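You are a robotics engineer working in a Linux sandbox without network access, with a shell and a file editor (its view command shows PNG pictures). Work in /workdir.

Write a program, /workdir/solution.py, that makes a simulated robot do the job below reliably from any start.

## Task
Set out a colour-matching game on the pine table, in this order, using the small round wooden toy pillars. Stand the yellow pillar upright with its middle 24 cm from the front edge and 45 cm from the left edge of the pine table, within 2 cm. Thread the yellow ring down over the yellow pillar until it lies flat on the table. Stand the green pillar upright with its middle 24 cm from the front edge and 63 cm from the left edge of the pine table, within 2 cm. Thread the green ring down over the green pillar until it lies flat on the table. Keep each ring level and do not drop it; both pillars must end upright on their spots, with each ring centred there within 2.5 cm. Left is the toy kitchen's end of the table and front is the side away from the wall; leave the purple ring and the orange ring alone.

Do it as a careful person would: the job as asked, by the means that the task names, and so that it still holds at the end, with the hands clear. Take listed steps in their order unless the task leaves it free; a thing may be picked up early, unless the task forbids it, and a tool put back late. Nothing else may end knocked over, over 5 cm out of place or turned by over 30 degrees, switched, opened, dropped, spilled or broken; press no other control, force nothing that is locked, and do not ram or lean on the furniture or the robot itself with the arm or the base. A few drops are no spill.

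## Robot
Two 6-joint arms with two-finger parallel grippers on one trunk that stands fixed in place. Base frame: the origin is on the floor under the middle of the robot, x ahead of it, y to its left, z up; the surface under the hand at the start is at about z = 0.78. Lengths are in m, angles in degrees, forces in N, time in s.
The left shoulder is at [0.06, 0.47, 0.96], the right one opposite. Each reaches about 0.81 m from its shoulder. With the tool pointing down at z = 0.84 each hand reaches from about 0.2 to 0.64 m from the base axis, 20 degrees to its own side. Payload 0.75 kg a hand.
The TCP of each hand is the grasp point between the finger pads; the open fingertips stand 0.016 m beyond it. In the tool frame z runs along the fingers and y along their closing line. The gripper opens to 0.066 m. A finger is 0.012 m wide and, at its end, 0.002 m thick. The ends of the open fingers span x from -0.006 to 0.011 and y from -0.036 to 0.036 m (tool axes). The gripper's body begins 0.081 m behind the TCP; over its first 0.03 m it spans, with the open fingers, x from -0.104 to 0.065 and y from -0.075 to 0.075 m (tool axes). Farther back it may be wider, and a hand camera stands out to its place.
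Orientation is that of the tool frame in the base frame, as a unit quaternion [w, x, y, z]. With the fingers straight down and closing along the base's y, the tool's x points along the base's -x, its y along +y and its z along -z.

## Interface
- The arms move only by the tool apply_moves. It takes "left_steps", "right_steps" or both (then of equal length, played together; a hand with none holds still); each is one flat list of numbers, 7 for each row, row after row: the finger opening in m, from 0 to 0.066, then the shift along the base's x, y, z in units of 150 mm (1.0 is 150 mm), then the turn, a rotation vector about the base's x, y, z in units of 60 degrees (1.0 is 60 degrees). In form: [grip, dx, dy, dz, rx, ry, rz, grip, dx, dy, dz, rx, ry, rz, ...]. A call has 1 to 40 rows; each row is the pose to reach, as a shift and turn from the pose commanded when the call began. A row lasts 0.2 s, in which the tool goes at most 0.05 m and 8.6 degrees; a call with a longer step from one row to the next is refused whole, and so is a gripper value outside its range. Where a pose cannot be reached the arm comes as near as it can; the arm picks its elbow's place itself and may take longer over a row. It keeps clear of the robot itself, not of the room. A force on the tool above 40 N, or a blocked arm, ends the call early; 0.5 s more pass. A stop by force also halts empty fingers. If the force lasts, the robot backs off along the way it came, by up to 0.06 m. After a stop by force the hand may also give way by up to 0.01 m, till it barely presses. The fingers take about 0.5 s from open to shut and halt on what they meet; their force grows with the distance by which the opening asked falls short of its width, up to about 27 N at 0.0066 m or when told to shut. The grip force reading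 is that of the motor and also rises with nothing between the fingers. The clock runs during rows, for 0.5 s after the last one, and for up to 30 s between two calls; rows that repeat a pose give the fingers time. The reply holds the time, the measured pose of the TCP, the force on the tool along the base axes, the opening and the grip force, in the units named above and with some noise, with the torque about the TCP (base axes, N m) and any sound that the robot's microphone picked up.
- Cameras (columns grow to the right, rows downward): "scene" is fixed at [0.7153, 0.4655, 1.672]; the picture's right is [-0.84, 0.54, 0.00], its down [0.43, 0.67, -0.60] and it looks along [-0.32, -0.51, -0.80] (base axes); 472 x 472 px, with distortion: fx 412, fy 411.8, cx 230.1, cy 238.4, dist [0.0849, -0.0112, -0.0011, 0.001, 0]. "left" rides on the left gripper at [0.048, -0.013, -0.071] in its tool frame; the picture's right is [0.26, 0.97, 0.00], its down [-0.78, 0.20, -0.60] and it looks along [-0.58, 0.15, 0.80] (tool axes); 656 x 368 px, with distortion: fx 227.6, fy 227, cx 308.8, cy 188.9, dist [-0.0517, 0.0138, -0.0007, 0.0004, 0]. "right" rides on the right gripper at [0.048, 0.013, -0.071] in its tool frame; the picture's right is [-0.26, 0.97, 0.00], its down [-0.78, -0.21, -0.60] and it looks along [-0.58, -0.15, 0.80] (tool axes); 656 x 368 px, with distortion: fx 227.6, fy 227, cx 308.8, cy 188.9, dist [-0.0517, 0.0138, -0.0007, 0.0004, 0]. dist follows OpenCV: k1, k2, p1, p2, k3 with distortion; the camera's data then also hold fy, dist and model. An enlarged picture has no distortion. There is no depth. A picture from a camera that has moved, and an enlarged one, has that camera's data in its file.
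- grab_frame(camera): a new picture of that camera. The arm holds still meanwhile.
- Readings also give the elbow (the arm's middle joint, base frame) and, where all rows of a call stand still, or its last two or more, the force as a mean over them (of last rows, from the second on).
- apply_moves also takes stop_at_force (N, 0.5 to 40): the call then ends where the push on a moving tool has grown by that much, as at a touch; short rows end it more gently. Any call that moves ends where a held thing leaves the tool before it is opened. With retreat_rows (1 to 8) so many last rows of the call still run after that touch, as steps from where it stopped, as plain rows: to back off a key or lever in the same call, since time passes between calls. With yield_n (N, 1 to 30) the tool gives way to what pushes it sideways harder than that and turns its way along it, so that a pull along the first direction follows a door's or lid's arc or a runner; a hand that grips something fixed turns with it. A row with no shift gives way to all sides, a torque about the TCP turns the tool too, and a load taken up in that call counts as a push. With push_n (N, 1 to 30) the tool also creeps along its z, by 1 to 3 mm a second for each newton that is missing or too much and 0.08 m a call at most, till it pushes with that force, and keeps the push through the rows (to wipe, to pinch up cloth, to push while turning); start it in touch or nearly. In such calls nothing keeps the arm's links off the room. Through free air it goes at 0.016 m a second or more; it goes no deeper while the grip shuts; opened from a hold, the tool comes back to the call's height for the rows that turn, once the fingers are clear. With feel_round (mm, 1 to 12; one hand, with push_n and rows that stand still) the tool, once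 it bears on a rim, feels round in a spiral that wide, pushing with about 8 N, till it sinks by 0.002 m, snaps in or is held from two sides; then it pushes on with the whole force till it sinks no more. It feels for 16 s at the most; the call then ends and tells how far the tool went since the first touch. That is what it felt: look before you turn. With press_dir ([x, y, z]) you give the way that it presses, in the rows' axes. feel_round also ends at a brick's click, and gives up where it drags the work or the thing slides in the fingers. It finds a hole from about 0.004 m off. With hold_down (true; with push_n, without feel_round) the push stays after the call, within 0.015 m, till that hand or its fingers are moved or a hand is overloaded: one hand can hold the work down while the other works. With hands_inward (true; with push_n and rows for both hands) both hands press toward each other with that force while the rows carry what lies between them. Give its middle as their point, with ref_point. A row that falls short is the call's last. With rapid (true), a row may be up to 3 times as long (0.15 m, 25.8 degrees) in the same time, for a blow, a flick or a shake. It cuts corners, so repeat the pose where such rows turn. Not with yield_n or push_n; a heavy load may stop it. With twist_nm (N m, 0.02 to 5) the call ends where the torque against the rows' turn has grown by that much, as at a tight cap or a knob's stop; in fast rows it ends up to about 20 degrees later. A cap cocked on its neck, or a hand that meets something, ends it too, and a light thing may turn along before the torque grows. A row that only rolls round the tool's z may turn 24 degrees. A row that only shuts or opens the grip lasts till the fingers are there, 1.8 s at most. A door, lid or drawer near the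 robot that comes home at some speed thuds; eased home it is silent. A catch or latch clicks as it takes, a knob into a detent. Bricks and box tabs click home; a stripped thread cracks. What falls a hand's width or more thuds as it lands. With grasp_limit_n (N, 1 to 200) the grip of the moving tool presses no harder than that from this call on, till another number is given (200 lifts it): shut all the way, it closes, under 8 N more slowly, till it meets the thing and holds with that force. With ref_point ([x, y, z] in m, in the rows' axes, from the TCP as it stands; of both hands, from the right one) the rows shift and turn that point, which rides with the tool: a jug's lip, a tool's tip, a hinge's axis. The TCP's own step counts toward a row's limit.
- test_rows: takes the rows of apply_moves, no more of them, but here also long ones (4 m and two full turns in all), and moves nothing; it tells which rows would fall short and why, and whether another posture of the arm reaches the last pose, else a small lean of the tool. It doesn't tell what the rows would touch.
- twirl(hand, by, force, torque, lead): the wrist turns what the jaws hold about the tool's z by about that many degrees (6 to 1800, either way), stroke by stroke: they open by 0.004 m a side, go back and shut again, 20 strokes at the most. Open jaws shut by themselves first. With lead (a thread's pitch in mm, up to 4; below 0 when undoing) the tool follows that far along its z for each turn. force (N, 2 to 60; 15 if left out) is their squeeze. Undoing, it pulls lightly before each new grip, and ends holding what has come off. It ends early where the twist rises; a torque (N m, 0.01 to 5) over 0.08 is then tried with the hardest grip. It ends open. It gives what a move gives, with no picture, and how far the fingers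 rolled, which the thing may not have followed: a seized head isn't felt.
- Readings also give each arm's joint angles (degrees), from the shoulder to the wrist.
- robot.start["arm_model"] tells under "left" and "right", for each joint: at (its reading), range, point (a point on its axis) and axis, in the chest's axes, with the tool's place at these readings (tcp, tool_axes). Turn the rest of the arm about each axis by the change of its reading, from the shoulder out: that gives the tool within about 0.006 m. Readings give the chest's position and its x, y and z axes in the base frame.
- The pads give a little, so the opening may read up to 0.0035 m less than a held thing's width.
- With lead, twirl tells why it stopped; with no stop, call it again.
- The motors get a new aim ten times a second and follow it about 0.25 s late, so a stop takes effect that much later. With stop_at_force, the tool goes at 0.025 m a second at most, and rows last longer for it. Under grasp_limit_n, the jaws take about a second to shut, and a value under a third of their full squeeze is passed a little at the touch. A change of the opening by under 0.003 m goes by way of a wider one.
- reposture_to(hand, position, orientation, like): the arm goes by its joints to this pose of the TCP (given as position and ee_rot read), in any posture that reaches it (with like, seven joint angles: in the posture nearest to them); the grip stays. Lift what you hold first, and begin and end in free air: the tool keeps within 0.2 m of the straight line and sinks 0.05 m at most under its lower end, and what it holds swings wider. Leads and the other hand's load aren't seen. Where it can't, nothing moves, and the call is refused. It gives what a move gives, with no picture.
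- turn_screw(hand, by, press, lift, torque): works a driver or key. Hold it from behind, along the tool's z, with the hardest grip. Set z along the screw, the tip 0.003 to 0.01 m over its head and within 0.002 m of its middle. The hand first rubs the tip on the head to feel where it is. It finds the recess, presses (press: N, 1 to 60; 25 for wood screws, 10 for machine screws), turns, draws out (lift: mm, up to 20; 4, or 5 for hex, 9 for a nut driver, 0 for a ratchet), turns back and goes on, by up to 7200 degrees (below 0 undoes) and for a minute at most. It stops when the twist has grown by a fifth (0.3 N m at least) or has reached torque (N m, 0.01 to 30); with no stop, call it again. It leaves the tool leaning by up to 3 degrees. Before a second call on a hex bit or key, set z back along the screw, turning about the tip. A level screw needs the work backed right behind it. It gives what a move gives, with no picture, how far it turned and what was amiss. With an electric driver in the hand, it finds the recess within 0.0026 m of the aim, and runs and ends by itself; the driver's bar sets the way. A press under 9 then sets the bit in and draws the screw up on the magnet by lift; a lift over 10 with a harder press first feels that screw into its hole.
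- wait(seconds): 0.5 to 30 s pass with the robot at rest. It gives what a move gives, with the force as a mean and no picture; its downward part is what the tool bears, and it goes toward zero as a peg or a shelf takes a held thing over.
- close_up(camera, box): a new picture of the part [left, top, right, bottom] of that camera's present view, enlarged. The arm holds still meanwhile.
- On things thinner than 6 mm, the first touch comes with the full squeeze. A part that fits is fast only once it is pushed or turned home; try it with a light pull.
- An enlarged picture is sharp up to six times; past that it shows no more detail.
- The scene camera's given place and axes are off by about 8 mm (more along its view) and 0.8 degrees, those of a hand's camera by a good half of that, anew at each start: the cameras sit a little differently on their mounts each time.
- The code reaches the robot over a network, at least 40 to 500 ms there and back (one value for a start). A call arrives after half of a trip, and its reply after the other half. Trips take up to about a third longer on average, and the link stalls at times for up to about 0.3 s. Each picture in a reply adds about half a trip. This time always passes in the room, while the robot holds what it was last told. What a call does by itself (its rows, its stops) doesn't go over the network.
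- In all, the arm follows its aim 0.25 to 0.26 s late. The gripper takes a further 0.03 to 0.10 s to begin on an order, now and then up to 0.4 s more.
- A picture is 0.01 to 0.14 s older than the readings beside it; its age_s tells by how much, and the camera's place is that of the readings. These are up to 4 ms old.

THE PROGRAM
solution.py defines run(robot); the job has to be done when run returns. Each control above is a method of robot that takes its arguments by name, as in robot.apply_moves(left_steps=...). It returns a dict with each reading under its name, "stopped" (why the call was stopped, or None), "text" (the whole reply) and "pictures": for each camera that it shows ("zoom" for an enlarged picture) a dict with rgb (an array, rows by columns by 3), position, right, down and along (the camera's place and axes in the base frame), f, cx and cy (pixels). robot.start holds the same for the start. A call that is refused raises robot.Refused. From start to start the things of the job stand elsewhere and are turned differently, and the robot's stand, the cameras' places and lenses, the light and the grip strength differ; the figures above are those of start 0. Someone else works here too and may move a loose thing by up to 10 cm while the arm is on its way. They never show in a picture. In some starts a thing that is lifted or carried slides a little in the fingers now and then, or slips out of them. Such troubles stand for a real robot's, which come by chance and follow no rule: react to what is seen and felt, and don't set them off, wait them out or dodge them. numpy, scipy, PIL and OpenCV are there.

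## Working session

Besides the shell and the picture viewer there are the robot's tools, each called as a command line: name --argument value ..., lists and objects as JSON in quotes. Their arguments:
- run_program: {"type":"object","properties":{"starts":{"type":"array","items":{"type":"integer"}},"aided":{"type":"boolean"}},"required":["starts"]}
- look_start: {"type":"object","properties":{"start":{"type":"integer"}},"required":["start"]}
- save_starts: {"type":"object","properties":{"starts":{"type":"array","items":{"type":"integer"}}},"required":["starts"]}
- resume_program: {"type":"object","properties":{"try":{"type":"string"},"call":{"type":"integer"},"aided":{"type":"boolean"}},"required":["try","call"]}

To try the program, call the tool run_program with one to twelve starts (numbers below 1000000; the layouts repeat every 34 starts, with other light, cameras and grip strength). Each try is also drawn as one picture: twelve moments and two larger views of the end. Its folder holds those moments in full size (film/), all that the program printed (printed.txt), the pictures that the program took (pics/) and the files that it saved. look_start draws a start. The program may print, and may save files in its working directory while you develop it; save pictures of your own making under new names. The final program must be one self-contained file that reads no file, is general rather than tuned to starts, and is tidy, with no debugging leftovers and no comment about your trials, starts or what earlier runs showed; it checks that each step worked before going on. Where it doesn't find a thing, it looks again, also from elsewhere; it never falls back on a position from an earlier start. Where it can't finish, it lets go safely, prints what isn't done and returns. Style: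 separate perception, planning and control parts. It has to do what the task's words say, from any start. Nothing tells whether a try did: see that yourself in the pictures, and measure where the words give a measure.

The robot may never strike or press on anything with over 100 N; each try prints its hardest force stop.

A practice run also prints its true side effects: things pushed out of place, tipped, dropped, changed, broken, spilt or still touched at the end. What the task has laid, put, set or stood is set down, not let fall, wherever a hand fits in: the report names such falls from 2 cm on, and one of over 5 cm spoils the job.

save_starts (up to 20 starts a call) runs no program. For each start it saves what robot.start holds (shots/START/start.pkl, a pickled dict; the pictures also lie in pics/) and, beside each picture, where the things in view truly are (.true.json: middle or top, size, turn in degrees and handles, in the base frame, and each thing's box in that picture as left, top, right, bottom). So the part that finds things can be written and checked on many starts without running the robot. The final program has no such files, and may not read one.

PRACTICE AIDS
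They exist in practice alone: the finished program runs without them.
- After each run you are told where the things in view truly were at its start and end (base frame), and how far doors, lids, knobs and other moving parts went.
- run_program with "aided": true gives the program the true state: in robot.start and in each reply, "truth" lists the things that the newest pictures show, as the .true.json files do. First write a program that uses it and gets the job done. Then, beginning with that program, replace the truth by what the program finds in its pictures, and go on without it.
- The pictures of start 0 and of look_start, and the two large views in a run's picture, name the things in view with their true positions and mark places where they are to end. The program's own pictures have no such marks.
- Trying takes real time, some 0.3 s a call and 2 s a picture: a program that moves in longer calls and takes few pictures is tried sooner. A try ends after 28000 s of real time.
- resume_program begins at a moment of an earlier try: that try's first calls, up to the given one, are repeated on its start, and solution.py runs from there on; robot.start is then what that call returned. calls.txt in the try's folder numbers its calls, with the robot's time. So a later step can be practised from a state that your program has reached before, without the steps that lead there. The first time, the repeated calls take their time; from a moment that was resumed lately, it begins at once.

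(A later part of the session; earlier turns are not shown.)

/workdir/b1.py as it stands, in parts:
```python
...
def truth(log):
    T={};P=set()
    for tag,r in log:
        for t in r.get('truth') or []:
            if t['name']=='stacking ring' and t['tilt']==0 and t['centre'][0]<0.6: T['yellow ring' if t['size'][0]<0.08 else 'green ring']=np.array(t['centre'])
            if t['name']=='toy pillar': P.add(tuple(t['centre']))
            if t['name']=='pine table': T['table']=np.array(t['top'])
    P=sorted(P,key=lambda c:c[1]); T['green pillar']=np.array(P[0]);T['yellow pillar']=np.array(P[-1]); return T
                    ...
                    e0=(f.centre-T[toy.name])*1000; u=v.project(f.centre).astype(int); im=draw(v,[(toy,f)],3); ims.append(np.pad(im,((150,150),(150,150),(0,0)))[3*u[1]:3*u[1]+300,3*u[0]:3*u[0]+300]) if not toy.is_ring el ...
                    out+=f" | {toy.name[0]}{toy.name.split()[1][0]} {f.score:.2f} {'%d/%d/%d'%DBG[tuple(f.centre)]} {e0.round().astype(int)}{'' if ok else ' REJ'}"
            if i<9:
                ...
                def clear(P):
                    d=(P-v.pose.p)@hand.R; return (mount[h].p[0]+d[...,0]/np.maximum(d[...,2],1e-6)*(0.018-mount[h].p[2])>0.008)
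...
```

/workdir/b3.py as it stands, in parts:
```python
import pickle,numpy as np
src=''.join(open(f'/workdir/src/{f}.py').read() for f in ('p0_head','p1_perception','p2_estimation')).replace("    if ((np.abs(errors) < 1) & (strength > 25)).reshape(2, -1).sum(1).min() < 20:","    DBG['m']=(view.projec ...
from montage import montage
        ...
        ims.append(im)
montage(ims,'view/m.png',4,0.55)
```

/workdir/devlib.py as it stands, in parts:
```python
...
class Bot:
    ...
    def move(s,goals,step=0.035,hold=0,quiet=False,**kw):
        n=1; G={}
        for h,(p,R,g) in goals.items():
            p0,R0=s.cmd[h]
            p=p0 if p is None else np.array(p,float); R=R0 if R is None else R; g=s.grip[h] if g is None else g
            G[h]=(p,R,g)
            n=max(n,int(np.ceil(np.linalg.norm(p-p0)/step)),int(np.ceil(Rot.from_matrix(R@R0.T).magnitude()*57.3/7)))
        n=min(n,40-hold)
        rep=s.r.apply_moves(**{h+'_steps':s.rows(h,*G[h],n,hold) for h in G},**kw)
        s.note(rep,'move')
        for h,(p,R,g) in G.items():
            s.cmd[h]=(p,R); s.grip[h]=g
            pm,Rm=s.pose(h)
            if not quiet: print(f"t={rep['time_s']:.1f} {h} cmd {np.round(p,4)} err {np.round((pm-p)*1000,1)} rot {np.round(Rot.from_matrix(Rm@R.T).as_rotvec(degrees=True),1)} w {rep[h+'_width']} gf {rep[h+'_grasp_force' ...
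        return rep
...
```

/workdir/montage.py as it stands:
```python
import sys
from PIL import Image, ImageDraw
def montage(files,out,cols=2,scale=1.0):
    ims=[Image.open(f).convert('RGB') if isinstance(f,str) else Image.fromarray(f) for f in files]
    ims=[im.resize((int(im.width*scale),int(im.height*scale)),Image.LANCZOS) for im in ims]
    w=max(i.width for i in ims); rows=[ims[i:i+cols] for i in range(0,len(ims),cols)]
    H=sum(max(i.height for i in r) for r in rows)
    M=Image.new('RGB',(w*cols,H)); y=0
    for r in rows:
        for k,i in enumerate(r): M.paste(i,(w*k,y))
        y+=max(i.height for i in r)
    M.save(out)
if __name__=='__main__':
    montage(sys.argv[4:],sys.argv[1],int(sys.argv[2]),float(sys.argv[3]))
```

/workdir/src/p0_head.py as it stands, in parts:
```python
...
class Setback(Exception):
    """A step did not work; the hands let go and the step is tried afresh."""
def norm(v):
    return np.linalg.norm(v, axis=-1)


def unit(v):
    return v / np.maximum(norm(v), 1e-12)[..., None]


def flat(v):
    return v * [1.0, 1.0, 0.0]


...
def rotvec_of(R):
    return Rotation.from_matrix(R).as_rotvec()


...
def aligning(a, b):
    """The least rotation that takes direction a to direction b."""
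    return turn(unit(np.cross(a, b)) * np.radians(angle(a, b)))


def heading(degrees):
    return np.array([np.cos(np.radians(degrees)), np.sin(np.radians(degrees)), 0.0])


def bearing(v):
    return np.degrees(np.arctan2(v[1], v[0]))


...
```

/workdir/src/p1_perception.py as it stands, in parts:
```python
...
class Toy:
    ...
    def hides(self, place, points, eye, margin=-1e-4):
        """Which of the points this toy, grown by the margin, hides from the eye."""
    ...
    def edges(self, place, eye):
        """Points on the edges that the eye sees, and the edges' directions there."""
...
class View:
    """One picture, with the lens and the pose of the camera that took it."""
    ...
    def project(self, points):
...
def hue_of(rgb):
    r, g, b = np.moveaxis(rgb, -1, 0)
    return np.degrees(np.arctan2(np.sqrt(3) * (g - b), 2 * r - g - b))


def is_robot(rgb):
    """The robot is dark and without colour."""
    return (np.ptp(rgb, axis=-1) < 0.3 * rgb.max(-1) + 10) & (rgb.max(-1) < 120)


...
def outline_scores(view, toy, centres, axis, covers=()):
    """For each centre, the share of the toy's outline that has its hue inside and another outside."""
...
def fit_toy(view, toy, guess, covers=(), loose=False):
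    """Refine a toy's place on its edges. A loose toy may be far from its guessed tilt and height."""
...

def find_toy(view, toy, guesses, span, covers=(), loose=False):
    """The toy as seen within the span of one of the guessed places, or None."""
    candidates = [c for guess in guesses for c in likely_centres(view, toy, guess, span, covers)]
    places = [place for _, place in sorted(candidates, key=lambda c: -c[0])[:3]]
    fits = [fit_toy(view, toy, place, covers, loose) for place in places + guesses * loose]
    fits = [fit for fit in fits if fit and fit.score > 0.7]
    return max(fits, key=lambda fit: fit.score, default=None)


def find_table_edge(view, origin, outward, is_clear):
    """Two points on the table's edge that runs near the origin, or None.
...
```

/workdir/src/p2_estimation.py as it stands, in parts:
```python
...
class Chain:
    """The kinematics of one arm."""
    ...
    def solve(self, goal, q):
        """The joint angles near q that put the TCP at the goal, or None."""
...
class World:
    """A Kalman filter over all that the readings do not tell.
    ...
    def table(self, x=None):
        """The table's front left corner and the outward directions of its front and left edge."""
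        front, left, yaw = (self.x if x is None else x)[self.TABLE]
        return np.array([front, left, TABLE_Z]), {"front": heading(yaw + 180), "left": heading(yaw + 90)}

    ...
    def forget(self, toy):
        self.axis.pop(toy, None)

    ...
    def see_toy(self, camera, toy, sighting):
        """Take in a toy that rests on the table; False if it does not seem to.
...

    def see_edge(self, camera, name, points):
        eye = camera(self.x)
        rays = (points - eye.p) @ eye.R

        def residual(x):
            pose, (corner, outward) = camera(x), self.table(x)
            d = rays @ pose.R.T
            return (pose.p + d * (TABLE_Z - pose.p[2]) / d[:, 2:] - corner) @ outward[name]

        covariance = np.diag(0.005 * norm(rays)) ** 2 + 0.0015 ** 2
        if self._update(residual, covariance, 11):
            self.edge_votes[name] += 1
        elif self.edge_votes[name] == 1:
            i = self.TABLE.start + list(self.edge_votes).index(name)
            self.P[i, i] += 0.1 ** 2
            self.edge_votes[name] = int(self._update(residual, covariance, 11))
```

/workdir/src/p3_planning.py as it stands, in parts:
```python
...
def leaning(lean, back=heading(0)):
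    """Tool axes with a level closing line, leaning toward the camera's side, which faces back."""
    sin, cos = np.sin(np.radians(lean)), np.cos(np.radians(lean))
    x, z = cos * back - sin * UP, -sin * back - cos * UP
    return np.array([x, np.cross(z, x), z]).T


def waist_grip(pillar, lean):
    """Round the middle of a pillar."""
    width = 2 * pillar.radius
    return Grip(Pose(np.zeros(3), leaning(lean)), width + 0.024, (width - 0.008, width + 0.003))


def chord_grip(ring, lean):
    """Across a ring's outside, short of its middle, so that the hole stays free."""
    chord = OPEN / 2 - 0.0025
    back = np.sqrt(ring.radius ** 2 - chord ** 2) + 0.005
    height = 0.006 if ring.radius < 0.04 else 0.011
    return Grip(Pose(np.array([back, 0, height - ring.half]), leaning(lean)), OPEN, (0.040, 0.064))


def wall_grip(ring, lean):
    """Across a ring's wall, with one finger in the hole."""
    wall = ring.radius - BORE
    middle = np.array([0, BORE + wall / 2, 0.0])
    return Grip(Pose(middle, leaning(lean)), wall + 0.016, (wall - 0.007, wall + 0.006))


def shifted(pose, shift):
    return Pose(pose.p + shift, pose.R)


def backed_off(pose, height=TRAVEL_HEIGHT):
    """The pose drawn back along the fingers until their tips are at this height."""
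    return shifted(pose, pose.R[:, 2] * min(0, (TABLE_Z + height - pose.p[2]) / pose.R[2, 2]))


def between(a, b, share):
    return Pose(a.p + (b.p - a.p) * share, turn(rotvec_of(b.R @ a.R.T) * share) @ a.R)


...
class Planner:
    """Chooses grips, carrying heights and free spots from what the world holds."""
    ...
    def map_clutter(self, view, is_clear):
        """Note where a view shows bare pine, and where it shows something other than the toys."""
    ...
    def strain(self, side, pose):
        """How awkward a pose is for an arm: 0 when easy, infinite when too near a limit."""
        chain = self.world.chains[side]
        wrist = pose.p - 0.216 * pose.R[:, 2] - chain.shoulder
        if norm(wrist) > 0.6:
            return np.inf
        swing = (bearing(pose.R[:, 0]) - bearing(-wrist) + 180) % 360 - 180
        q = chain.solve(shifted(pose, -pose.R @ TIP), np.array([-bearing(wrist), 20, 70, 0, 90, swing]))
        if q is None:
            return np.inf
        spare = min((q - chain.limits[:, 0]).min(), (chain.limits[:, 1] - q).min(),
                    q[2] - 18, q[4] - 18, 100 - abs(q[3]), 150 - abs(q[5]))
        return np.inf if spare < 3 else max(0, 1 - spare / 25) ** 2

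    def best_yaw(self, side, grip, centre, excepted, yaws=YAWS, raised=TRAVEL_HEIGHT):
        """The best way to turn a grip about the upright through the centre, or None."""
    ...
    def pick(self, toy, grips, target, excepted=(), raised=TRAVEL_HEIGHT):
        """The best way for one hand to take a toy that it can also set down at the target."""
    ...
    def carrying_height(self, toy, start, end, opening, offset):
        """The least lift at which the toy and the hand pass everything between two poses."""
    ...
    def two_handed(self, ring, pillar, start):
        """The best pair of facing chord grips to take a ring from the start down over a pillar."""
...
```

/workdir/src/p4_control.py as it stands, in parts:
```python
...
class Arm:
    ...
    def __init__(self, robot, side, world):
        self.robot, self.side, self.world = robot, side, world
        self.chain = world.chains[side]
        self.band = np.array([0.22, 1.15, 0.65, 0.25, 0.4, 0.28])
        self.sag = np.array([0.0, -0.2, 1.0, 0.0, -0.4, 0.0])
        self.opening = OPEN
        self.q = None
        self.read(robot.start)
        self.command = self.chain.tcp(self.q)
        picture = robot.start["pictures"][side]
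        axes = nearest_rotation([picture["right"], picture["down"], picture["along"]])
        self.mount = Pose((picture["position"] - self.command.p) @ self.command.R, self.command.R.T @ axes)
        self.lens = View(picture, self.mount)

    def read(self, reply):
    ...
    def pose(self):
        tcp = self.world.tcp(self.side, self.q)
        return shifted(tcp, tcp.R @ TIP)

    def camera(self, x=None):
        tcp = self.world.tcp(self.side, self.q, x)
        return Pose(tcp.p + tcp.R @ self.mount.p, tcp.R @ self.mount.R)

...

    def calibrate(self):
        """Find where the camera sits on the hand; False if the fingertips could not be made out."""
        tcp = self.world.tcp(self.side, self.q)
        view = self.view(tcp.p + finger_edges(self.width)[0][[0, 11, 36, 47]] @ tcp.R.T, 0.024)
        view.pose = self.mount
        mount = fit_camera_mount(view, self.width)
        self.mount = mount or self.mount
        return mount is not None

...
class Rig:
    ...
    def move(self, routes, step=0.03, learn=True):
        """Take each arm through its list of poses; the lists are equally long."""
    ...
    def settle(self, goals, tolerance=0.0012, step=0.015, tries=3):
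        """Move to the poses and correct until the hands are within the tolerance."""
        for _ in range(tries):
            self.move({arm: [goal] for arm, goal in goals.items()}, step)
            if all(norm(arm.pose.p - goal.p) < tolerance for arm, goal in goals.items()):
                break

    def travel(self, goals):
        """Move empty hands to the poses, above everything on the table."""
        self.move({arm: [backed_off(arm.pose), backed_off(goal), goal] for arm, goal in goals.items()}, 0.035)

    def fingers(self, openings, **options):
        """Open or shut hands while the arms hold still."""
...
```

```bash
cd /workdir/src; cat > p5_job.py <<'E'
# ---------------------------------------------------------------------------------------------
# The job
# ---------------------------------------------------------------------------------------------

class Job:
    # Where the left and the right camera look from: (x, left y, right y, the hand's lean).
    LOOKOUTS = [(0.245, 0.42, -0.15, -8), (0.27, 0.36, -0.11, 2), (0.31, 0.30, -0.15, 12),
                (0.24, 0.47, -0.28, -3), (0.245, 0.30, -0.10, -8), (0.33, 0.46, -0.25, 6)]

    def __init__(self, robot):
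        self.pillars = {colour: Toy(colour, "pillar", 0.015, 0.06) for colour in FROM_LEFT}
        self.rings = {"yellow": Toy("yellow", "ring", 0.0348, 0.026),
                      "green": Toy("green", "ring", 0.0487, 0.026)}
        self.toys = [*self.rings.values(), *self.pillars.values()]
        self.world = World({side: Chain(robot.start, side) for side in ("left", "right")}, self.toys)
        self.planner = Planner(self.world)
        self.rig = Rig(robot, self.world)
        self.arms = self.rig.arms
        self.uncalibrated = list(self.arms.values())
        self.load, self.holders, self.hold, self.spread = None, [], None, 0.0

    # Looking

    def covers(self, toy, place, eye):
        """The other toys that hide part of a toy at this place."""
        others = [(other, self.world.place(other)) for other in self.world.axis if other is not toy]
        if self.load not in (None, toy):
            others.append((self.load, self.load_place()))
        outline = toy.outline(place.centre[None], place.axis, eye)[0][0]
        return [(other, at) for other, at in others if other.hides(at, outline, eye, 0.002).any()]

    def recognise(self, arm, view, toy, span):
        """Look in a view for a toy on the table, first where it was; True if it is found."""
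        view.pose, found = arm.camera(), None
        middle = flat(view.pose.p) + heading(0) * 0.1 + UP * (TABLE_Z + toy.half)
        if toy in self.world.axis:
            place = self.world.place(toy)
            found = find_toy(view, toy, [place], 0.012, self.covers(toy, place, view.pose.p))
            middle[:2] = place.centre[:2]
        else:
            span *= 3
        if not found and span:
            found = find_toy(view, toy, [Place(middle, UP)], span)
            if found and not self.is_plausible(toy, found):
                return False
        return bool(found) and self.world.see_toy(arm.camera, toy, found)

    def is_plausible(self, toy, found):
        """Whether a toy found in a new place is clearly seen, and is not a part of another."""
        for other in self.world.axis.keys() - {toy}:
            distance = norm(flat(self.world.place(other).centre - found.centre))
            if other.colour == toy.colour and 0.006 < distance < other.radius + toy.radius - 0.006:
                return False
        return found.score > 0.8 and found.centre[0] < 0.66

    def look(self, arm):
        """Take a whole picture; return it, and the toys that were found in it."""
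        view = arm.view()
        return view, [toy for toy in self.toys if toy is not self.load and self.recognise(arm, view, toy, 0.12)]

    def close_view(self, arm, *places):
        points = [toy.outline(at.centre[None], at.axis, arm.camera().p)[0][0] for toy, at in places]
        return arm.view(np.concatenate(points), 0.012)

    def inspect(self, arm, toy):
        """Measure a toy on the table closely."""
        if not self.recognise(arm, self.close_view(arm, (toy, self.world.place(toy))), toy, 0):
            if toy not in self.look(arm)[1]:
                self.world.forget(toy)
                raise Setback(f"the {toy.name} is not where it was")

    def survey(self):
        """Look over the table from above until the edges and all the toys are known."""
        for index, (x, left, right, lean) in enumerate(self.LOOKOUTS):
            goals = {}
            for arm, y, back in zip(self.arms.values(), (left, right), (165, 195)):
                R = leaning(lean, heading(back))
                goals[arm] = Pose(np.array([x, y, TABLE_Z + 0.39]) + R @ (TIP - arm.mount.p), R)
            self.rig.travel(goals)
            self.uncalibrated = [arm for arm in self.uncalibrated if not arm.calibrate()]
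            views = {arm: self.look(arm)[0] for arm in goals if arm not in self.uncalibrated}
            for arm, view in views.items():
                for name, wanted in (("front", lean < 0), ("left", arm.side == "left")):
                    view.pose, (corner, outward) = arm.camera(), self.world.table()
                    origin = flat(view.pose.p) + UP * TABLE_Z + outward[name] * 0.08 * (name == "left")
                    points = find_table_edge(view, origin, outward[name], arm.is_clear) if wanted else None
                    if points is not None:
                        self.world.see_edge(arm.camera, name, points)
                view.pose = arm.camera()
                self.planner.map_clutter(view, arm.is_clear)
            if (index >= 2 and not self.uncalibrated and min(self.world.edge_votes.values()) >= 2
                    and len(self.world.axis) == len(self.toys)):
                return

    # Handling

    def rest_pose(self, arm):
        return Pose(np.array([0.30, 0.85 * arm.chain.shoulder[1], TABLE_Z + 0.22]), leaning(0, heading(180)))

    def take(self, toy, plan):
        """Grip a toy. plan gives one option for each hand that is to hold it."""
        planned = None
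        for _ in range(8):
            if planned is None or norm(self.world.place(toy).centre - planned) > 0.012:
                options = {self.arms[option.side]: option for option in plan()}
                planned = self.world.place(toy).centre
                heights = [TRAVEL_HEIGHT, 2 * (planned[2] - TABLE_Z) + 0.015, 0.0]
                for arm, option in options.items():
                    arm.opening = option.grip.opening
                self.rig.travel({arm: backed_off(options[arm].pose) if arm in options else self.rest_pose(arm)
                                 for arm in self.arms.values()})
                if not any([toy in self.look(arm)[1] for arm in options]):
                    self.inspect(next(iter(options)), toy)
                continue
            shift = self.world.place(toy).centre - planned
            goals = {arm: shifted(option.pose, shift) for arm, option in options.items()}
            if max(norm(arm.pose.p - goal.p) for arm, goal in goals.items()) < 0.0018:
                break
            heights = heights[1:] or heights
            self.rig.settle({arm: backed_off(goal, heights[0]) for arm, goal in goals.items()},
                            0.002 if heights[0] else 0.0012)
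            for arm in options:
                self.inspect(arm, toy)
        else:
            raise Setback(f"could not line up with the {toy.name}")
        place, self.holders = self.world.place(toy), list(options)
        self.rig.fingers({arm: 0.0 for arm in options}, grasp_limit_n=200 if len(options) == 1 else 10)
        for arm, option in options.items():
            if not option.grip.widths[0] < arm.width < option.grip.widths[1]:
                raise Setback(f"the fingers missed the {toy.name}")
        self.world.forget(toy)
        self.load, self.grips = toy, {arm: option.grip for arm, option in options.items()}
        self.spread = norm(self.holders[0].pose.p - self.holders[-1].pose.p)
        self.note_load(place)

    def note_load(self, place):
        """Remember the held toy's place in the frame of each hand that holds it."""
        sign = -np.sign(place.axis @ sum(arm.pose.R[:, 2] for arm in self.holders))
        self.hold = {arm: Place((place.centre - arm.pose.p) @ arm.pose.R, sign * place.axis @ arm.pose.R)
                     for arm in self.holders}

    def load_place(self):
        places = [(arm.pose.p + arm.pose.R @ at.centre, arm.pose.R @ at.axis) for arm, at in self.hold.items()]
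        centre, axis = np.mean(places, 0)
        return Place(centre, unit(axis))

    def check_load(self, target=None):
        """Measure how the held toy sits in the hands, and with it the toy that it is going to."""
        toy, seen, target_seen = self.load, [], False
        for arm in self.holders:
            if arm.width < self.grips[arm].widths[0]:
                raise Setback(f"the {toy.name} has slipped out")
            place = self.load_place()
            view = self.close_view(arm, (toy, place), *([(target, self.world.place(target))] if target else []))
            found = find_toy(view, toy, [place], 0.006, self.covers(toy, place, view.pose.p), loose=True)
            if found:
                seen.append((arm, (found.centre - view.pose.p) @ view.pose.R, found.axis @ view.pose.R))
                self.note_load(found)
            target_seen |= bool(target) and self.recognise(arm, view, target, 0)
        if not seen:
            raise Setback(f"the {toy.name} is not seen in the hand")
        centre, axis = np.mean([(arm.camera().p + arm.camera().R @ centre, arm.camera().R @ axis)
                                for arm, centre, axis in seen], 0)
        self.note_load(Place(centre, unit(axis)))
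        return target_seen

    def poses_for(self, centre, level=True):
        """The hands' poses that put the held toy's middle here."""
        now = self.load_place()
        R = aligning(now.axis, UP) if level else np.eye(3)
        goals = {arm: Pose(centre + R @ (arm.pose.p - now.centre), R @ arm.pose.R) for arm in self.holders}
        if len(goals) == 2:
            (first, a), (second, b) = goals.items()
            slack = unit(a.p - b.p) * (norm(a.p - b.p) - self.spread) / 2
            goals = {first: shifted(a, -slack), second: shifted(b, slack)}
        return goals

    def shift_load(self, spot, lift, step=0.01, level=True):
        """Bring the held toy over a spot, with its underside so far above the table."""
        goals = self.poses_for(flat(spot) + UP * (TABLE_Z + self.load.half + lift), level)
        self.rig.move({arm: [goal] for arm, goal in goals.items()}, step)

    def carry(self, spot, excepted=(), raised=TRAVEL_HEIGHT, short=0.0):
        """Lift the toy that one hand holds and take it to just short of a spot, clear of the table."""
        toy, (arm,) = self.load, self.holders
        self.shift_load(self.load_place().centre, 0.012, level=False)
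        self.check_load()
        level = self.poses_for(flat(self.load_place().centre) + UP * (TABLE_Z + toy.half))[arm]
        grip = self.grips[arm]._replace(pose=self.poses_for(np.zeros(3))[arm])
        option = self.planner.best_yaw(arm.side, grip, spot + UP * toy.half, excepted, raised=raised)
        if option is None:
            raise Setback(f"there is no room to set the {toy.name} down")
        end = shifted(option.pose, unit(flat(level.p - option.pose.p)) * short)
        lift = UP * self.planner.carrying_height(toy, level, end, arm.width, self.hold[arm].centre)
        self.rig.move({arm: [shifted(level, lift), shifted(end, lift)]}, 0.02)

    def release(self, spread=0.002):
        """Let go of the toy where it stands, and draw the hands back."""
        self.world.put(self.load, self.load_place()._replace(axis=UP), spread)
        self.rig.fingers({arm: self.grips[arm].opening for arm in self.holders})
        arms, self.load, self.holders = self.holders, None, []
        for share in (0.4, 1.0):
            self.rig.move({arm: [between(arm.pose, backed_off(arm.pose), share)] for arm in arms}, 0.02)
        return arms

    def set_down(self, spot):
        toy = self.load
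        self.shift_load(spot, 0.006)
        self.check_load()
        self.shift_load(spot, 0.002, 0.004)
        for _ in range(3):
            if self.load_place().centre[2] > TABLE_Z + toy.half + 0.0003:
                self.shift_load(self.load_place().centre, -0.001, 0.002)
        self.inspect(self.release()[0], toy)

    def grips_for(self, toy):
        if toy.is_ring:
            return [wall_grip(toy, lean) for lean in (5, 15)]
        if self.world.axis[toy][2] < 0.7:
            return [waist_grip(toy, lean) for lean in (45, -35)]
        return [waist_grip(toy, lean) for lean in (15, 25, 5, 35)]

    def move_toy(self, toy, spot):
        def plan():
            option = self.planner.pick(toy, self.grips_for(toy), spot())
            if option is None:
                raise Setback(f"no hand can move the {toy.name}")
            return [option]

        self.take(toy, plan)
        self.carry(spot())
        self.set_down(spot())

    def lower_onto(self, pillar):
        """Thread the held ring down over a pillar and let go of it on the table."""
        ring, top = self.load, 2 * pillar.half
        self.shift_load(self.load_place().centre, top + 0.010)
        if not self.check_load(pillar):
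            raise Setback(f"the {pillar.name} is not where it was")
        gap = 0.009
        for _ in range(24):
            self.shift_load(self.world.place(pillar).centre, top + gap, 0.012 if gap > 0.008 else 0.003)
            self.check_load(pillar)
            now = self.load_place()
            underside = now.centre - now.axis * ring.half - self.world.place(pillar).centre - UP * pillar.half
            miss = norm(flat(underside))
            if gap < 0:
                if underside[2] < -0.003 and miss < 0.002:
                    break
                gap = 0.009
            elif gap > 0.004:
                gap -= 0.003
            else:
                gap = -0.006 if miss < 0.0007 else 0.006 if miss > 0.0015 else gap
        else:
            raise Setback(f"the {ring.name} would not go over its pillar")
        spot = self.world.place(pillar).centre
        for lift in (0.044, 0.030, 0.016, 0.005):
            self.shift_load(spot, lift, 0.004)
        self.check_load()
        for _ in range(3):
            if self.load_place().centre[2] > TABLE_Z + ring.half + 0.0003:
                self.shift_load(spot, -0.001, 0.002)
        for arm in self.release():
            self.look(arm)

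    def thread(self, colour):
        ring, pillar = self.rings[colour], self.pillars[colour]
        spot = flat(self.world.place(pillar).centre) + UP * TABLE_Z
        if ring.radius < 0.04:
            def plan():
                option = self.planner.pick(ring, [chord_grip(ring, lean) for lean in (15, 22)], spot, raised=0.1)
                if option is None:
                    raise Setback(f"no hand can move the {ring.name}")
                return [option]

            self.take(ring, plan)
            self.carry(spot, raised=0.1, short=ring.radius + pillar.radius + 0.02)
        else:
            stage = spot + heading(180) * (ring.radius + pillar.radius + 0.02)
            self.move_toy(ring, lambda: stage)
            self.take(ring, lambda: self.planner.two_handed(ring, pillar, self.world.place(ring).centre)[1:])
            self.shift_load(self.load_place().centre, 0.008, 0.004)
            self.check_load()
        self.lower_onto(pillar)

    def run(self):
        self.survey()
        for colour in FROM_LEFT:
            self.move_toy(self.pillars[colour], lambda: self.world.spot(colour))
            self.thread(colour)
        self.rig.travel({arm: self.rest_pose(arm) for arm in self.arms.values()})


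def run(robot):
    Job(robot).run()
E
cd /workdir; cat > dbg.py <<'E'
"""Development wrapper: loads the parts, logs calls and estimates."""
import pickle,time,types,traceback,numpy as np,cv2
np.set_printoptions(suppress=True,linewidth=200,precision=1)
PARTS=('p0_head','p1_perception','p2_estimation','p3_planning','p4_control','p5_job')
def load():
    src=''.join(open(f'/workdir/src/{f}.py').read() for f in PARTS); open('/tmp/core_src.py','w').write(src)
    m=types.ModuleType('core'); exec(compile(src,'/tmp/core_src.py','exec'),m.__dict__); return m
class Tap:
    def __init__(s,r): s.r=r; s.start=r.start; s.Refused=r.Refused; s.log=[('start',{},r.start)]; s.truth=r.start.get('truth'); s.t=0; s.last=r.start
    def __getattr__(s,n):
        def f(**k):
            rep=getattr(s.r,n)(**k); s.log.append((n,k,rep))
            if rep.get('truth') and rep.get('pictures'): s.truth=rep['truth']
            if rep.get('time_s'): s.t=rep['time_s']; s.last=rep
            return rep
        return f
def instrument(C,tap,out):
    def say(*a): print(f'[{len(tap.log)-1} t{tap.t:.0f}]',*a,file=out,flush=True)
    def true(toy,c):
        T=[t for t in tap.truth or [] if t['name']==('stacking ring' if toy.is_ring else 'toy pillar') and abs(t['size'][0]-2*toy.radius)<2e-3]
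        if not T: return ''
        t=min(T,key=lambda t:np.linalg.norm(t['centre']-c)); return f"err {((c-t['centre'])*1000).round(0)} true tilt {t['tilt']}"
    def wrap(cls,name,after=None,before=None):
        f=getattr(cls,name)
        def g(*a,**k):
            if before: before(*a,**k)
            r=f(*a,**k)
            if after: after(r,*a,**k)
            return r
        setattr(cls,name,g)
    fits=[]
    def found(r,view,toy,guesses,span,covers=(),loose=False):
        fits.append((len(tap.log)-1,view.pose,toy.name,guesses,span,[(o.name,tuple(p)) for o,p in covers],loose,r and tuple(r)))
        if r: say(f'   see {toy.name} {r.centre*1000} ax {np.degrees(r.axis[:2])} sc {r.score:.2f} sup',"%d/%d/%d"%C.DBG.get(tuple(r.centre),(0,0,0)) if hasattr(C,'DBG') else '',f'sd {np.sqrt(np.diag(r.covariance))[:3]*1000} d {(r.centre-guesses[0].centre)*1000 if span<.05 else "wide"}',true(toy,r.centre),'cov' if covers else '')
        elif span<.05 and (loose or view.focal[0]>260): say('   MISS',toy.name)
    wrap(C,'find_toy',found)
    wrap(C.World,'see_toy',lambda r,*a:r or say('   REJECTED'))
    wrap(C.World,'put',lambda r,w,toy,pl,*a:say('   put',toy.name))
    def edge(r,w,cam,name,pts):
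        T=[t for _,_,rep in tap.log for t in rep.get('truth') or [] if t['name']=='pine table']
        say('   edge',name,pts[:,:2].ravel()*1000,w.edge_votes,'spot',w.spot('yellow')[:2]*1000,T[0]['top'][:2]+np.array([.01,.365]) if 0 and T else '')
    wrap(C.World,'see_edge',edge)
    wrap(C.Arm,'calibrate',lambda r,a:say('mount',a.side,r,a.mount.p*1000))
    def moved(r,rig,routes,step=0.03,**k):
        say('move',' | '.join(f"{a.side[0]} {g[-1].p*1000} e {(a.pose.p-g[-1].p)*1000} r {np.degrees(np.linalg.norm(C.rotvec_of(a.pose.R@g[-1].R.T))):.1f} w {a.width*1000:.1f} F {np.array(tap.last[a.side+'_contact_force']).round().astype(int)}" for a,g in routes.items()))
    wrap(C.Rig,'move',moved)
    wrap(C.Rig,'fingers',lambda r,rig,o,**k:say('fingers',[(a.side,a.width,tap.last[a.side+'_grasp_force']) for a in o]))
    def load(r,job,target=None):
        p=job.load_place(); s=f'LOAD {job.load.name} {p.centre*1000} ax {np.degrees(p.axis[:2])}'
        if target is not None and target in job.world.axis: s+=f' miss {(p.centre-p.axis*job.load.half-job.world.place(target).centre-C.UP*target.half)*1000} seen {r}'
        say(s)
    wrap(C.Job,'check_load',load)
    for n in ('survey','take','carry','set_down','lower_onto','release','recover','finish'):
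        if hasattr(C.Job,n): wrap(C.Job,n,before=lambda job,*a,n=n,**k:say('==',n,*[x.name for x in a if hasattr(x,'name')]))
    f=C.Setback.__init__
    def init(s,*a): f(s,*a); say('SETBACK',*a)
    C.Setback.__init__=init
    return fits,say
def main(robot,body=None):
    C=load(); tap=Tap(robot); out=open('trace.txt','w'); fits,say=instrument(C,tap,out); t=time.process_time()
    try: (body or (lambda C,r,say:C.run(r)))(C,tap,say)
    except Exception: traceback.print_exc(file=out); print(traceback.format_exc()[-400:])
    finally:
        print(f'calls {len(tap.log)} time {tap.t} cpu {time.process_time()-t:.0f}')
        pickle.dump((tap.log,[(a,tuple(b),c,[tuple(g) for g in d],*e) for a,b,c,d,*e in fits]),open('log.pkl','wb')); out.close()
E
cat > solution.py <<'E'
import sys
sys.path.insert(0,'/workdir')
import dbg
def run(robot): dbg.main(robot)
E
python3 - <<'E'
import dbg,pickle,numpy as np
C=dbg.load()
class R: start=pickle.load(open('shots/0/start.pkl','rb'))
j=C.Job(R)
for x,l,r,lean in j.LOOKOUTS:
    for a,y,b in zip(j.arms.values(),(l,r),(165,195)):
        Rm=C.leaning(lean,C.heading(b)); p=C.Pose(np.array([x,y,1.17])+Rm@(C.TIP-a.mount.p),Rm)
        print(a.side,p.p*1000,j.planner.strain(a.side,p),a.chain.solve(C.shifted(p,-Rm@C.TIP),a.q))
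for a in j.arms.values(): p=j.rest_pose(a); print(j.planner.strain(a.side,p),a.chain.solve(C.shifted(p,-p.R@C.TIP),a.q))
E
```

```text
left [ 282.6  422.6 1076.6] 0.007847581525853665 [ 12.4 -19.  103.8  -0.4 103.2  -2.8]
right [ 282.6 -153.6 1077.9] 0.03268310263731737 [ 52.2  10.7  70.1   5.  105.5  38.2]
left [ 322.8  358.6 1084.2] 0 [ 23.2 -15.   98.4  -0.3  94.7   8.1]
right [ 322.5 -109.6 1085.5] 0.005110430285590558 [ 54.6  18.   57.7  -1.3 102.8  39.2]
left [ 376.4  294.9 1094.5] 0 [30.9 -7.3 89.6 -3.3 86.2 15.7]
right [ 375.9 -146.  1095.6] 0 [48.9 12.3 65.  -6.6 92.7 33. ]
left [ 285.3  470.6 1080.1] 0 [  0.6 -22.8 106.   -0.8  99.8 -14.6]
right [ 285.2 -281.5 1081.4] 0 [ 39.  -10.2  94.3   1.3  98.7  24.2]
left [ 282.6  302.6 1076.6] 0.002392078646952332 [ 34.8  -9.8  95.1   2.8 102.2  20.2]
right [ 282.6 -103.6 1077.9] 0.1174231002490141 [ 56.1  20.2  56.2   5.6 109.6  42.6]
left [ 388.4  457.1 1088. ] 0 [  1.3  -9.5  92.5   1.4  91.2 -13.6]
right [ 388.1 -248.1 1089.2] 0 [35.2  3.7 77.1 -2.1 93.6 19.9]
0 [ 16.4 -19.9 118.9   0.   81.1  16.3]
0 [ 16.4 -19.9 118.9   0.   81.1  16.3]
```

```bash
cd /workdir; python3 - <<'E'
s=open('src/p3_planning.py').read()
s=s.replace('''        q = chain.solve(shifted(pose, -pose.R @ TIP), np.array([-bearing(wrist), 20, 70, 0, 90, swing]))
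''','''        sense = chain.axes[0, 2]
        q = chain.solve(shifted(pose, -pose.R @ TIP),
                        np.array([sense * bearing(wrist), 20, 70, 0, 90, -sense * swing]))
''')
open('src/p3_planning.py','w').write(s)
E
python3 -c "
import pickle;s=pickle.load(open('shots/0/start.pkl','rb'));print(s['arm_model']['right']['axis'])"
```

```text
[[0.0, 0.0, 1.0], [-0.8062, 0.5917, 0.0], [0.0, 0.0, 0.0], [-0.8062, 0.5917, 0.0], [0.5908, 0.8049, 0.0558], [-0.8062, 0.5917, 0.0002], [-0.0081, -0.0106, -0.9999]]
```

run_program --starts '[0]' --aided true

```text
start 0: the program ran to its end; ended at 27 s after 22 calls; force stops 0; side effects: toy pillar is still touched; picture: runs/012_start0/film.png
truly, at the start (base frame, m): toy pillar middle [0.379, 0.08, 0.81], turned 107.0 degrees; pine table top [0.47, -0.245, 0.78], turned -90.0 degrees; stacking ring middle [0.391, 0.235, 0.793], turned 44.0 degrees; toy pillar middle [0.396, 0.027, 0.81], turned -36.0 degrees; stacking ring middle [0.368, -0.092, 0.793], turned 45.0 degrees; letter block X middle [0.486, -0.35, 0.799], turned -90.0 degrees; letter block V middle [0.555, -0.333, 0.799], turned -90.0 degrees; letter block W middle [0.386, -0.43, 0.799], turned -90.0 degrees; board book middle [0.646, -0.3, 0.788], turned -90.0 degrees; letter block Y middle [0.506, -0.43, 0.799], turned -90.0 degrees
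truly, at the end (base frame, m): toy pillar middle [0.379, 0.08, 0.818], turned 106.0 degrees; pine table top [0.47, -0.245, 0.78], turned -90.0 degrees; stacking ring middle [0.391, 0.235, 0.793], turned 44.0 degrees; toy pillar middle [0.396, 0.027, 0.81], turned -36.0 degrees; stacking ring middle [0.368, -0.092, 0.793], turned 45.0 degrees; letter block W middle [0.386, -0.43, 0.799], turned -90.0 degrees; letter block X middle [0.486, -0.35, 0.799], turned -90.0 degrees; letter block Y middle [0.506, -0.43, 0.799], turned -90.0 degrees; board book middle [0.426, -0.56, 0.788], turned -84.0 degrees; letter block V middle [0.555, -0.333, 0.799], turned -90.0 degrees; wax crayon middle [0.6, -0.52, 0.786], turned -87.0 degrees; letter block A middle [0.779, 0.014, 0.803], turned -87.0 degrees; wax crayon middle [0.59, -0.55, 0.786], turned -92.0 degrees; wax crayon middle [0.58, -0.58, 0.786], turned -83.0 degrees; wax crayon middle [0.57, -0.61, 0.786], turned -87.0 degrees; letter block E middle [0.779, -0.047, 0.803], turned -95.0 degrees
t())
    ~~~~~~~~~~^^^^^^^^
  File "/workdir/dbg.py", line 27, in g
    r=f(*a,**k)
  File "/tmp/core_src.py", line 1129, in carry
    self.check_load()
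    ~~~~~~~~~~~~~~~^^
  File "/workdir/dbg.py", line 27, in g
    r=f(*a,**k)
  File "/tmp/core_src.py", line 1103, in check_load
    raise Setback(f"the {toy.name} is not seen in the hand")
core.Setback: the yellow pillar is not seen in the hand

calls 23 time 26.8 cpu 6
```

```bash
cd /workdir; cat > ov.py <<'E'
"""overlay fits on logged pictures: ov.py run cols scale call..."""
import sys,pickle,numpy as np,cv2,dbg,glob
from montage import montage
C=dbg.load()
TOYS={t.name:t for t in [C.Toy('yellow','ring',.0348,.026),C.Toy('green','ring',.0487,.026),C.Toy('yellow','pillar',.015,.06),C.Toy('green','pillar',.015,.06)]}
def get(run): return pickle.load(open(glob.glob(f'/workdir/runs/{run}*/log.pkl')[0],'rb'))
def over(log,fits,i,mark=True):
    pic=list(log[i][2]['pictures'].values())[0]; im=pic['rgb'].copy()
    for n,pose,name,guesses,span,covers,loose,r in fits:
        if n!=i or not mark: continue
        v=C.View(pic,C.Pose(*pose)); 
        if r is None and span>.05: continue
        pl=C.Place(*(r[:2] if r else guesses[0])); P=TOYS[name].edges(pl,v.pose.p)[0]
        for o,p in covers: P=P[~TOYS[o].hides(C.Place(*p),P,v.pose.p)]
        for q in v.project(P): cv2.circle(im,tuple(int(round(x)) for x in q),1,(255,0,255) if r else (0,0,255),-1)
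    cv2.putText(im,str(i),(3,14),0,0.5,(255,255,255),1); return im
if __name__=='__main__':
    log,fits=get(sys.argv[1]); montage([over(log,fits,int(i.rstrip('r')),i[-1]!='r') for i in sys.argv[4:]],'view/m.png',int(sys.argv[2]),float(sys.argv[3]))
E
cut -c1-170 runs/012_start0/trace.txt | head -70; python3 ov.py 012 3 0.8 4 5 7 8 10 11 13 16 19 22
```

```text
[0 t0] == survey
[1 t3] move l [ 282.6  422.6 1076.6] e [-1.   3.   7.4] r 0.8 w 65.9 F [-6  2 -6] | r [ 282.6 -153.6 1077.9] e [2.  2.1 4.9] r 0.3 w 65.9 F [-6 -7 -6]
[2 t3] mount left True [ 46.1 -12.7 -73.8]
[3 t3] mount right True [ 53.2  11.6 -75.9]
[5 t3]    see yellow ring [397.4 209.7 790.7] ax [-0.3  2.3] sc 0.80 sup 76/87/225 sd [2.1 6.1 6.5] d wide err [  6. -25.  -2.] true tilt 0 
[5 t3]    see green ring [ 372.1 -107.6  789.6] ax [-0.6  1.8] sc 0.94 sup 141/163/234 sd [1.1 0.6 2.8] d wide err [  4. -16.  -3.] true tilt 0 
[5 t3]    put green ring
[5 t3]    edge front [234.  446.6 244.   63.8] {'front': 1, 'left': 0} spot [476.7 122.5] 
[5 t3]    edge left [366.  551.9 254.4 548.1] {'front': 1, 'left': 1} spot [471.1 102.4] 
[5 t3]    edge front [ 244.3  132.5  237.  -471.2] {'front': 2, 'left': 1} spot [474.5 102.2] 
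[6 t9] move l [ 320.8  359.5 1081.9] e [ 3.7 -2.2  0.6] r 0.2 w 65.9 F [ 4 -1  2] | r [ 327.5 -106.6 1080. ] e [1.6 2.7 2.6] r 0.7 w 65.9 F [ 0  1 -2]
[7 t9]    see yellow ring [382.6 224.  793.8] ax [2.7 1.9] sc 1.00 sup 156/199/236 sd [1.1 1.3 3.2] d wide err [ -8. -11.   1.] true tilt 0 
[7 t9]    put yellow ring
[7 t9]    see green ring [368.4 -92.3 797.7] ax [1.  0.2] sc 1.00 sup 116/124/224 sd [1.4 4.8 4. ] d [-0.4  4.9  4.7] err [ 0. -0.  5.] true tilt 0 
[8 t9]    see yellow ring [393.4 234.3 795.6] ax [0.9 0.5] sc 1.00 sup 198/211/230 sd [1.4 3.8 4.1] d [-1.  -1.3  2.6] err [ 2. -1.  3.] true tilt 0 
[8 t9]    see green ring [373.3 -91.8 794.3] ax [0.1 1.4] sc 0.94 sup 155/164/234 sd [0.7 0.4 2.2] d [0.2 0.3 1.3] err [5. 0. 1.] true tilt 0 
[8 t9]    see yellow pillar [386.3  84.6 805.1] ax [-0.2 -1.2] sc 1.00 sup 96/111/113 sd [1.3 2.2 4.2] d wide err [ 7.  5. -5.] true tilt 0 
[8 t9]    put yellow pillar
[8 t9]    see green pillar [404.7  31.1 800.7] ax [0.5 0.5] sc 1.00 sup 103/112/113 sd [1.6 1.7 4.6] d wide err [ 9.  4. -9.] true tilt 0 
[8 t9]    put green pillar
[8 t9]    edge left [513.  568.5 295.8 569.5] {'front': 2, 'left': 2} spot [484.5 118. ] 
[9 t13] move l [ 374.9  295.8 1091.8] e [ 0.9 -2.6 -1.1] r 0.4 w 65.9 F [ 0  1 -2] | r [ 381.8 -142.8 1091.2] e [-0.4 -0.4  0.9] r 0.5 w 65.9 F [-5 -6 -7]
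[10 t13]    see yellow ring [395.5 234.4 794.7] ax [0.9 1. ] sc 1.00 sup 175/186/238 sd [0.8 0.6 2.8] d [-0.7 -0.6  1.7] err [ 4. -1.  2.] true tilt 0 
[10 t13]    see green ring [373.6 -92.4 794.5] ax [ 0.2 -0. ] sc 1.00 sup 102/107/225 sd [1.1 4.5 4.1] d [-0.1  1.3  1.5] err [ 6. -0.  1.] true tilt 0 
[10 t13]    see green pillar [401.9  24.1 807.7] ax [ 0.8 -1.3] sc 0.81 sup 80/86/89 sd [1.  3.1 3.4] d [-0.4 -2.  -2.3] err [ 6. -3. -2.] true tilt 0 cov
[11 t13]    see yellow ring [398.1 233.9 796.1] ax [1.  0.2] sc 1.00 sup 197/216/227 sd [0.8 3.7 3.5] d [-0.4 -0.9  3.1] err [ 7. -1.  3.] true tilt 0 
[11 t13]    see green ring [374.3 -93.9 796.1] ax [-0.5  1. ] sc 1.00 sup 111/115/234 sd [0.8 0.6 2.8] d [-1.7 -0.5  3.1] err [ 6. -2.  3.] true tilt 0 
[11 t13]    see yellow pillar [389.1  87.4 799.2] ax [1.  1.1] sc 1.00 sup 103/111/113 sd [0.8 2.3 3.6] d [  2.    7.5 -10.8] err [ 10.   7. -11.] true tilt 0 
[11 t13]    see green pillar [407.2  30.8 801.7] ax [-0.   0.1] sc 1.00 sup 96/112/113 sd [1.  1.9 3.8] d [ 2.3  4.4 -8.3] err [11.  4. -8.] true tilt 0 
[11 t13]    edge left [574.6 567.  397.  564.8] {'front': 2, 'left': 3} spot [487.4 117. ] 
[11 t13] == take yellow pillar
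[12 t17] move l [375.9  91.1 870. ] e [-6.1  2.6 -3.2] r 0.7 w 53.8 F [-2  2 -2] | r [ 300.  -399.6 1000. ] e [-2.1 -0.6  5.9] r 0.9 w 65.9 F [-5  0 -4]
[13 t17]    see yellow pillar [385.6  75.6 809.4] ax [-0.3  0.4] sc 0.88 sup 86/107/111 sd [0.5 0.4 0.7] d [-1.7 -4.1 -0.6] err [ 7. -4. -1.] true tilt 0 
[13 t17]    see green pillar [404.   26.7 808.9] ax [-0.9 -1.7] sc 1.00 sup 79/93/94 sd [0.6 0.8 0.8] d [ 1.2 -0.7 -1.1] err [ 8. -0. -1.] true tilt 0 cov
[14 t19] move l [375.7  89.7 855. ] e [-1.4  2.5 -2.7] r 0.4 w 53.8 F [ 8 -9  2]
[15 t20] move l [375.7  89.7 855. ] e [-0.3  1.  -0.9] r 0.1 w 53.8 F [ 7 -8  1]
[16 t20]    see yellow pillar [384.5  81.8 810.6] ax [0.4 0.1] sc 0.87 sup 84/110/111 sd [0.3 0.3 0.4] d [0.2 0.5 0.6] err [6. 2. 1.] true tilt 0 
[17 t23] move l [385.1  80.8 810. ] e [-2.  -1.6  0.6] r 0.2 w 53.8 F [ 6 -8  1]
[18 t24] move l [385.1  80.8 810. ] e [0.4 0.1 0.4] r 0.2 w 53.8 F [ 3 -5  0]
[19 t24]    see yellow pillar [385.7  80.6 810.5] ax [ 0.9 -0.8] sc 0.86 sup 86/111/111 sd [0.2 0.2 0.3] d [ 0.5 -0.3  0.5] err [7. 1. 1.] true tilt 0 
[20 t25] fingers [('left', 0.0285, 27.1)]
[20 t25] == carry
[21 t27] move l [386.7  79.8 821.8] e [ 0.2  0.  -4.1] r 0.3 w 28.5 F [  7 -11  -2]
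[22 t27]    MISS yellow pillar
[22 t27] SETBACK the yellow pillar is not seen in the hand
Traceback (most recent call last):
  File "/workdir/dbg.py", line 61, in main
    try: (body or (lambda C,r,say:C.run(r)))(C,tap,say)
         ~~~~~~~~~~~~~~~~~~~~~~~~~~~~~~~~~~~^^^^^^^^^^^
  File "/workdir/dbg.py", line 61, in <lambda>
    try: (body or (lambda C,r,say:C.run(r)))(C,tap,say)
                                  ~~~~~^^^
  File "/tmp/core_src.py", line 1238, in run
    Job(robot).run()
    ~~~~~~~~~~~~~~^^
  File "/tmp/core_src.py", line 1232, in run
    self.move_toy(self.pillars[colour], lambda: self.world.spot(colour))
    ~~~~~~~~~~~~~^^^^^^^^^^^^^^^^^^^^^^^^^^^^^^^^^^^^^^^^^^^^^^^^^^^^^^^
  File "/tmp/core_src.py", line 1173, in move_toy
    self.carry(spot())
    ~~~~~~~~~~^^^^^^^^
  File "/workdir/dbg.py", line 27, in g
    r=f(*a,**k)
  File "/tmp/core_src.py", line 1129, in carry
    self.check_load()
    ~~~~~~~~~~~~~~~^^
  File "/workdir/dbg.py", line 27, in g
    r=f(*a,**k)
  File "/tmp/core_src.py", line 1103, in check_load
    raise Setback(f"the {toy.name} is not seen in the hand")
```

```bash
cd /workdir; python3 ov.py 012 3 0.75 4 5 10 16 19 22
```

```text
(no output)
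```

View /workdir/view/m.png

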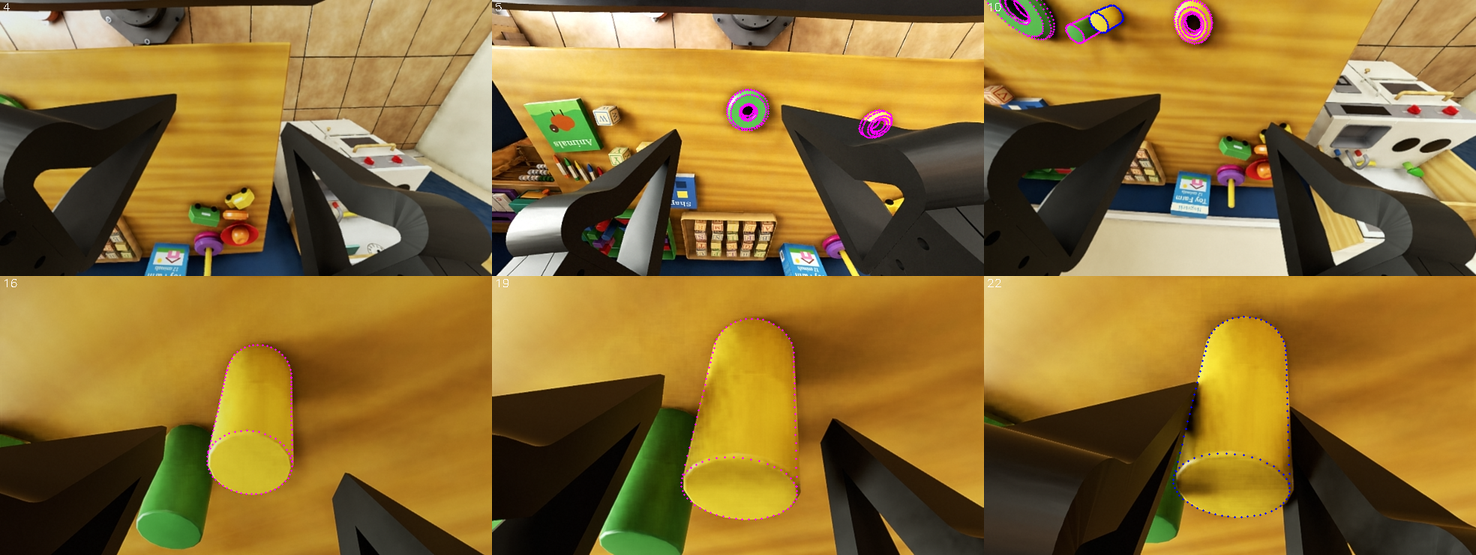

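```bash
cd /workdir; cat > c1.py <<'E'
from ov import *
log,fits=get('012')
def redo(i,name,show=True):
    for n,pose,nm,guesses,span,covers,loose,r in fits:
        if n==i and nm==name:
            v=C.View(list(log[i][2]['pictures'].values())[0],C.Pose(*pose)); cov=[(TOYS[o],C.Place(*p)) for o,p in covers]
            C.DBG.clear(); f=C.fit_toy(v,TOYS[nm],C.Place(*guesses[0]),cov,loose); print(i,nm,f and (f.centre*1000,f.score),list(C.DBG.values()),C.outline_scores(v,TOYS[nm],guesses[0][0][None],guesses[0][1],cov),span); return v
v=redo(22,'yellow pillar'); redo(10,'yellow pillar')
h=cv2.applyColorMap(np.uint8(np.clip((C.hue_of(v.rgb)-25)/35,0,1)*255),cv2.COLORMAP_TURBO)[...,::-1].copy(); h[C.is_robot(v.rgb)]=0
im=list(log[19][2]['pictures'].values())[0]['rgb'][200:340,0:450]
montage([h,cv2.resize(im,None,fx=2,fy=2,interpolation=cv2.INTER_CUBIC)],'view/m.png',2,1)
E
python3 c1.py
```

```text
22 yellow pillar None [] [0.9] 0.006
10 yellow pillar (array([385.4,  76.6, 806.9]), np.float64(0.6320581805137313)) [(np.int64(100), np.int64(106), 113)] [0.6] 0.012
```

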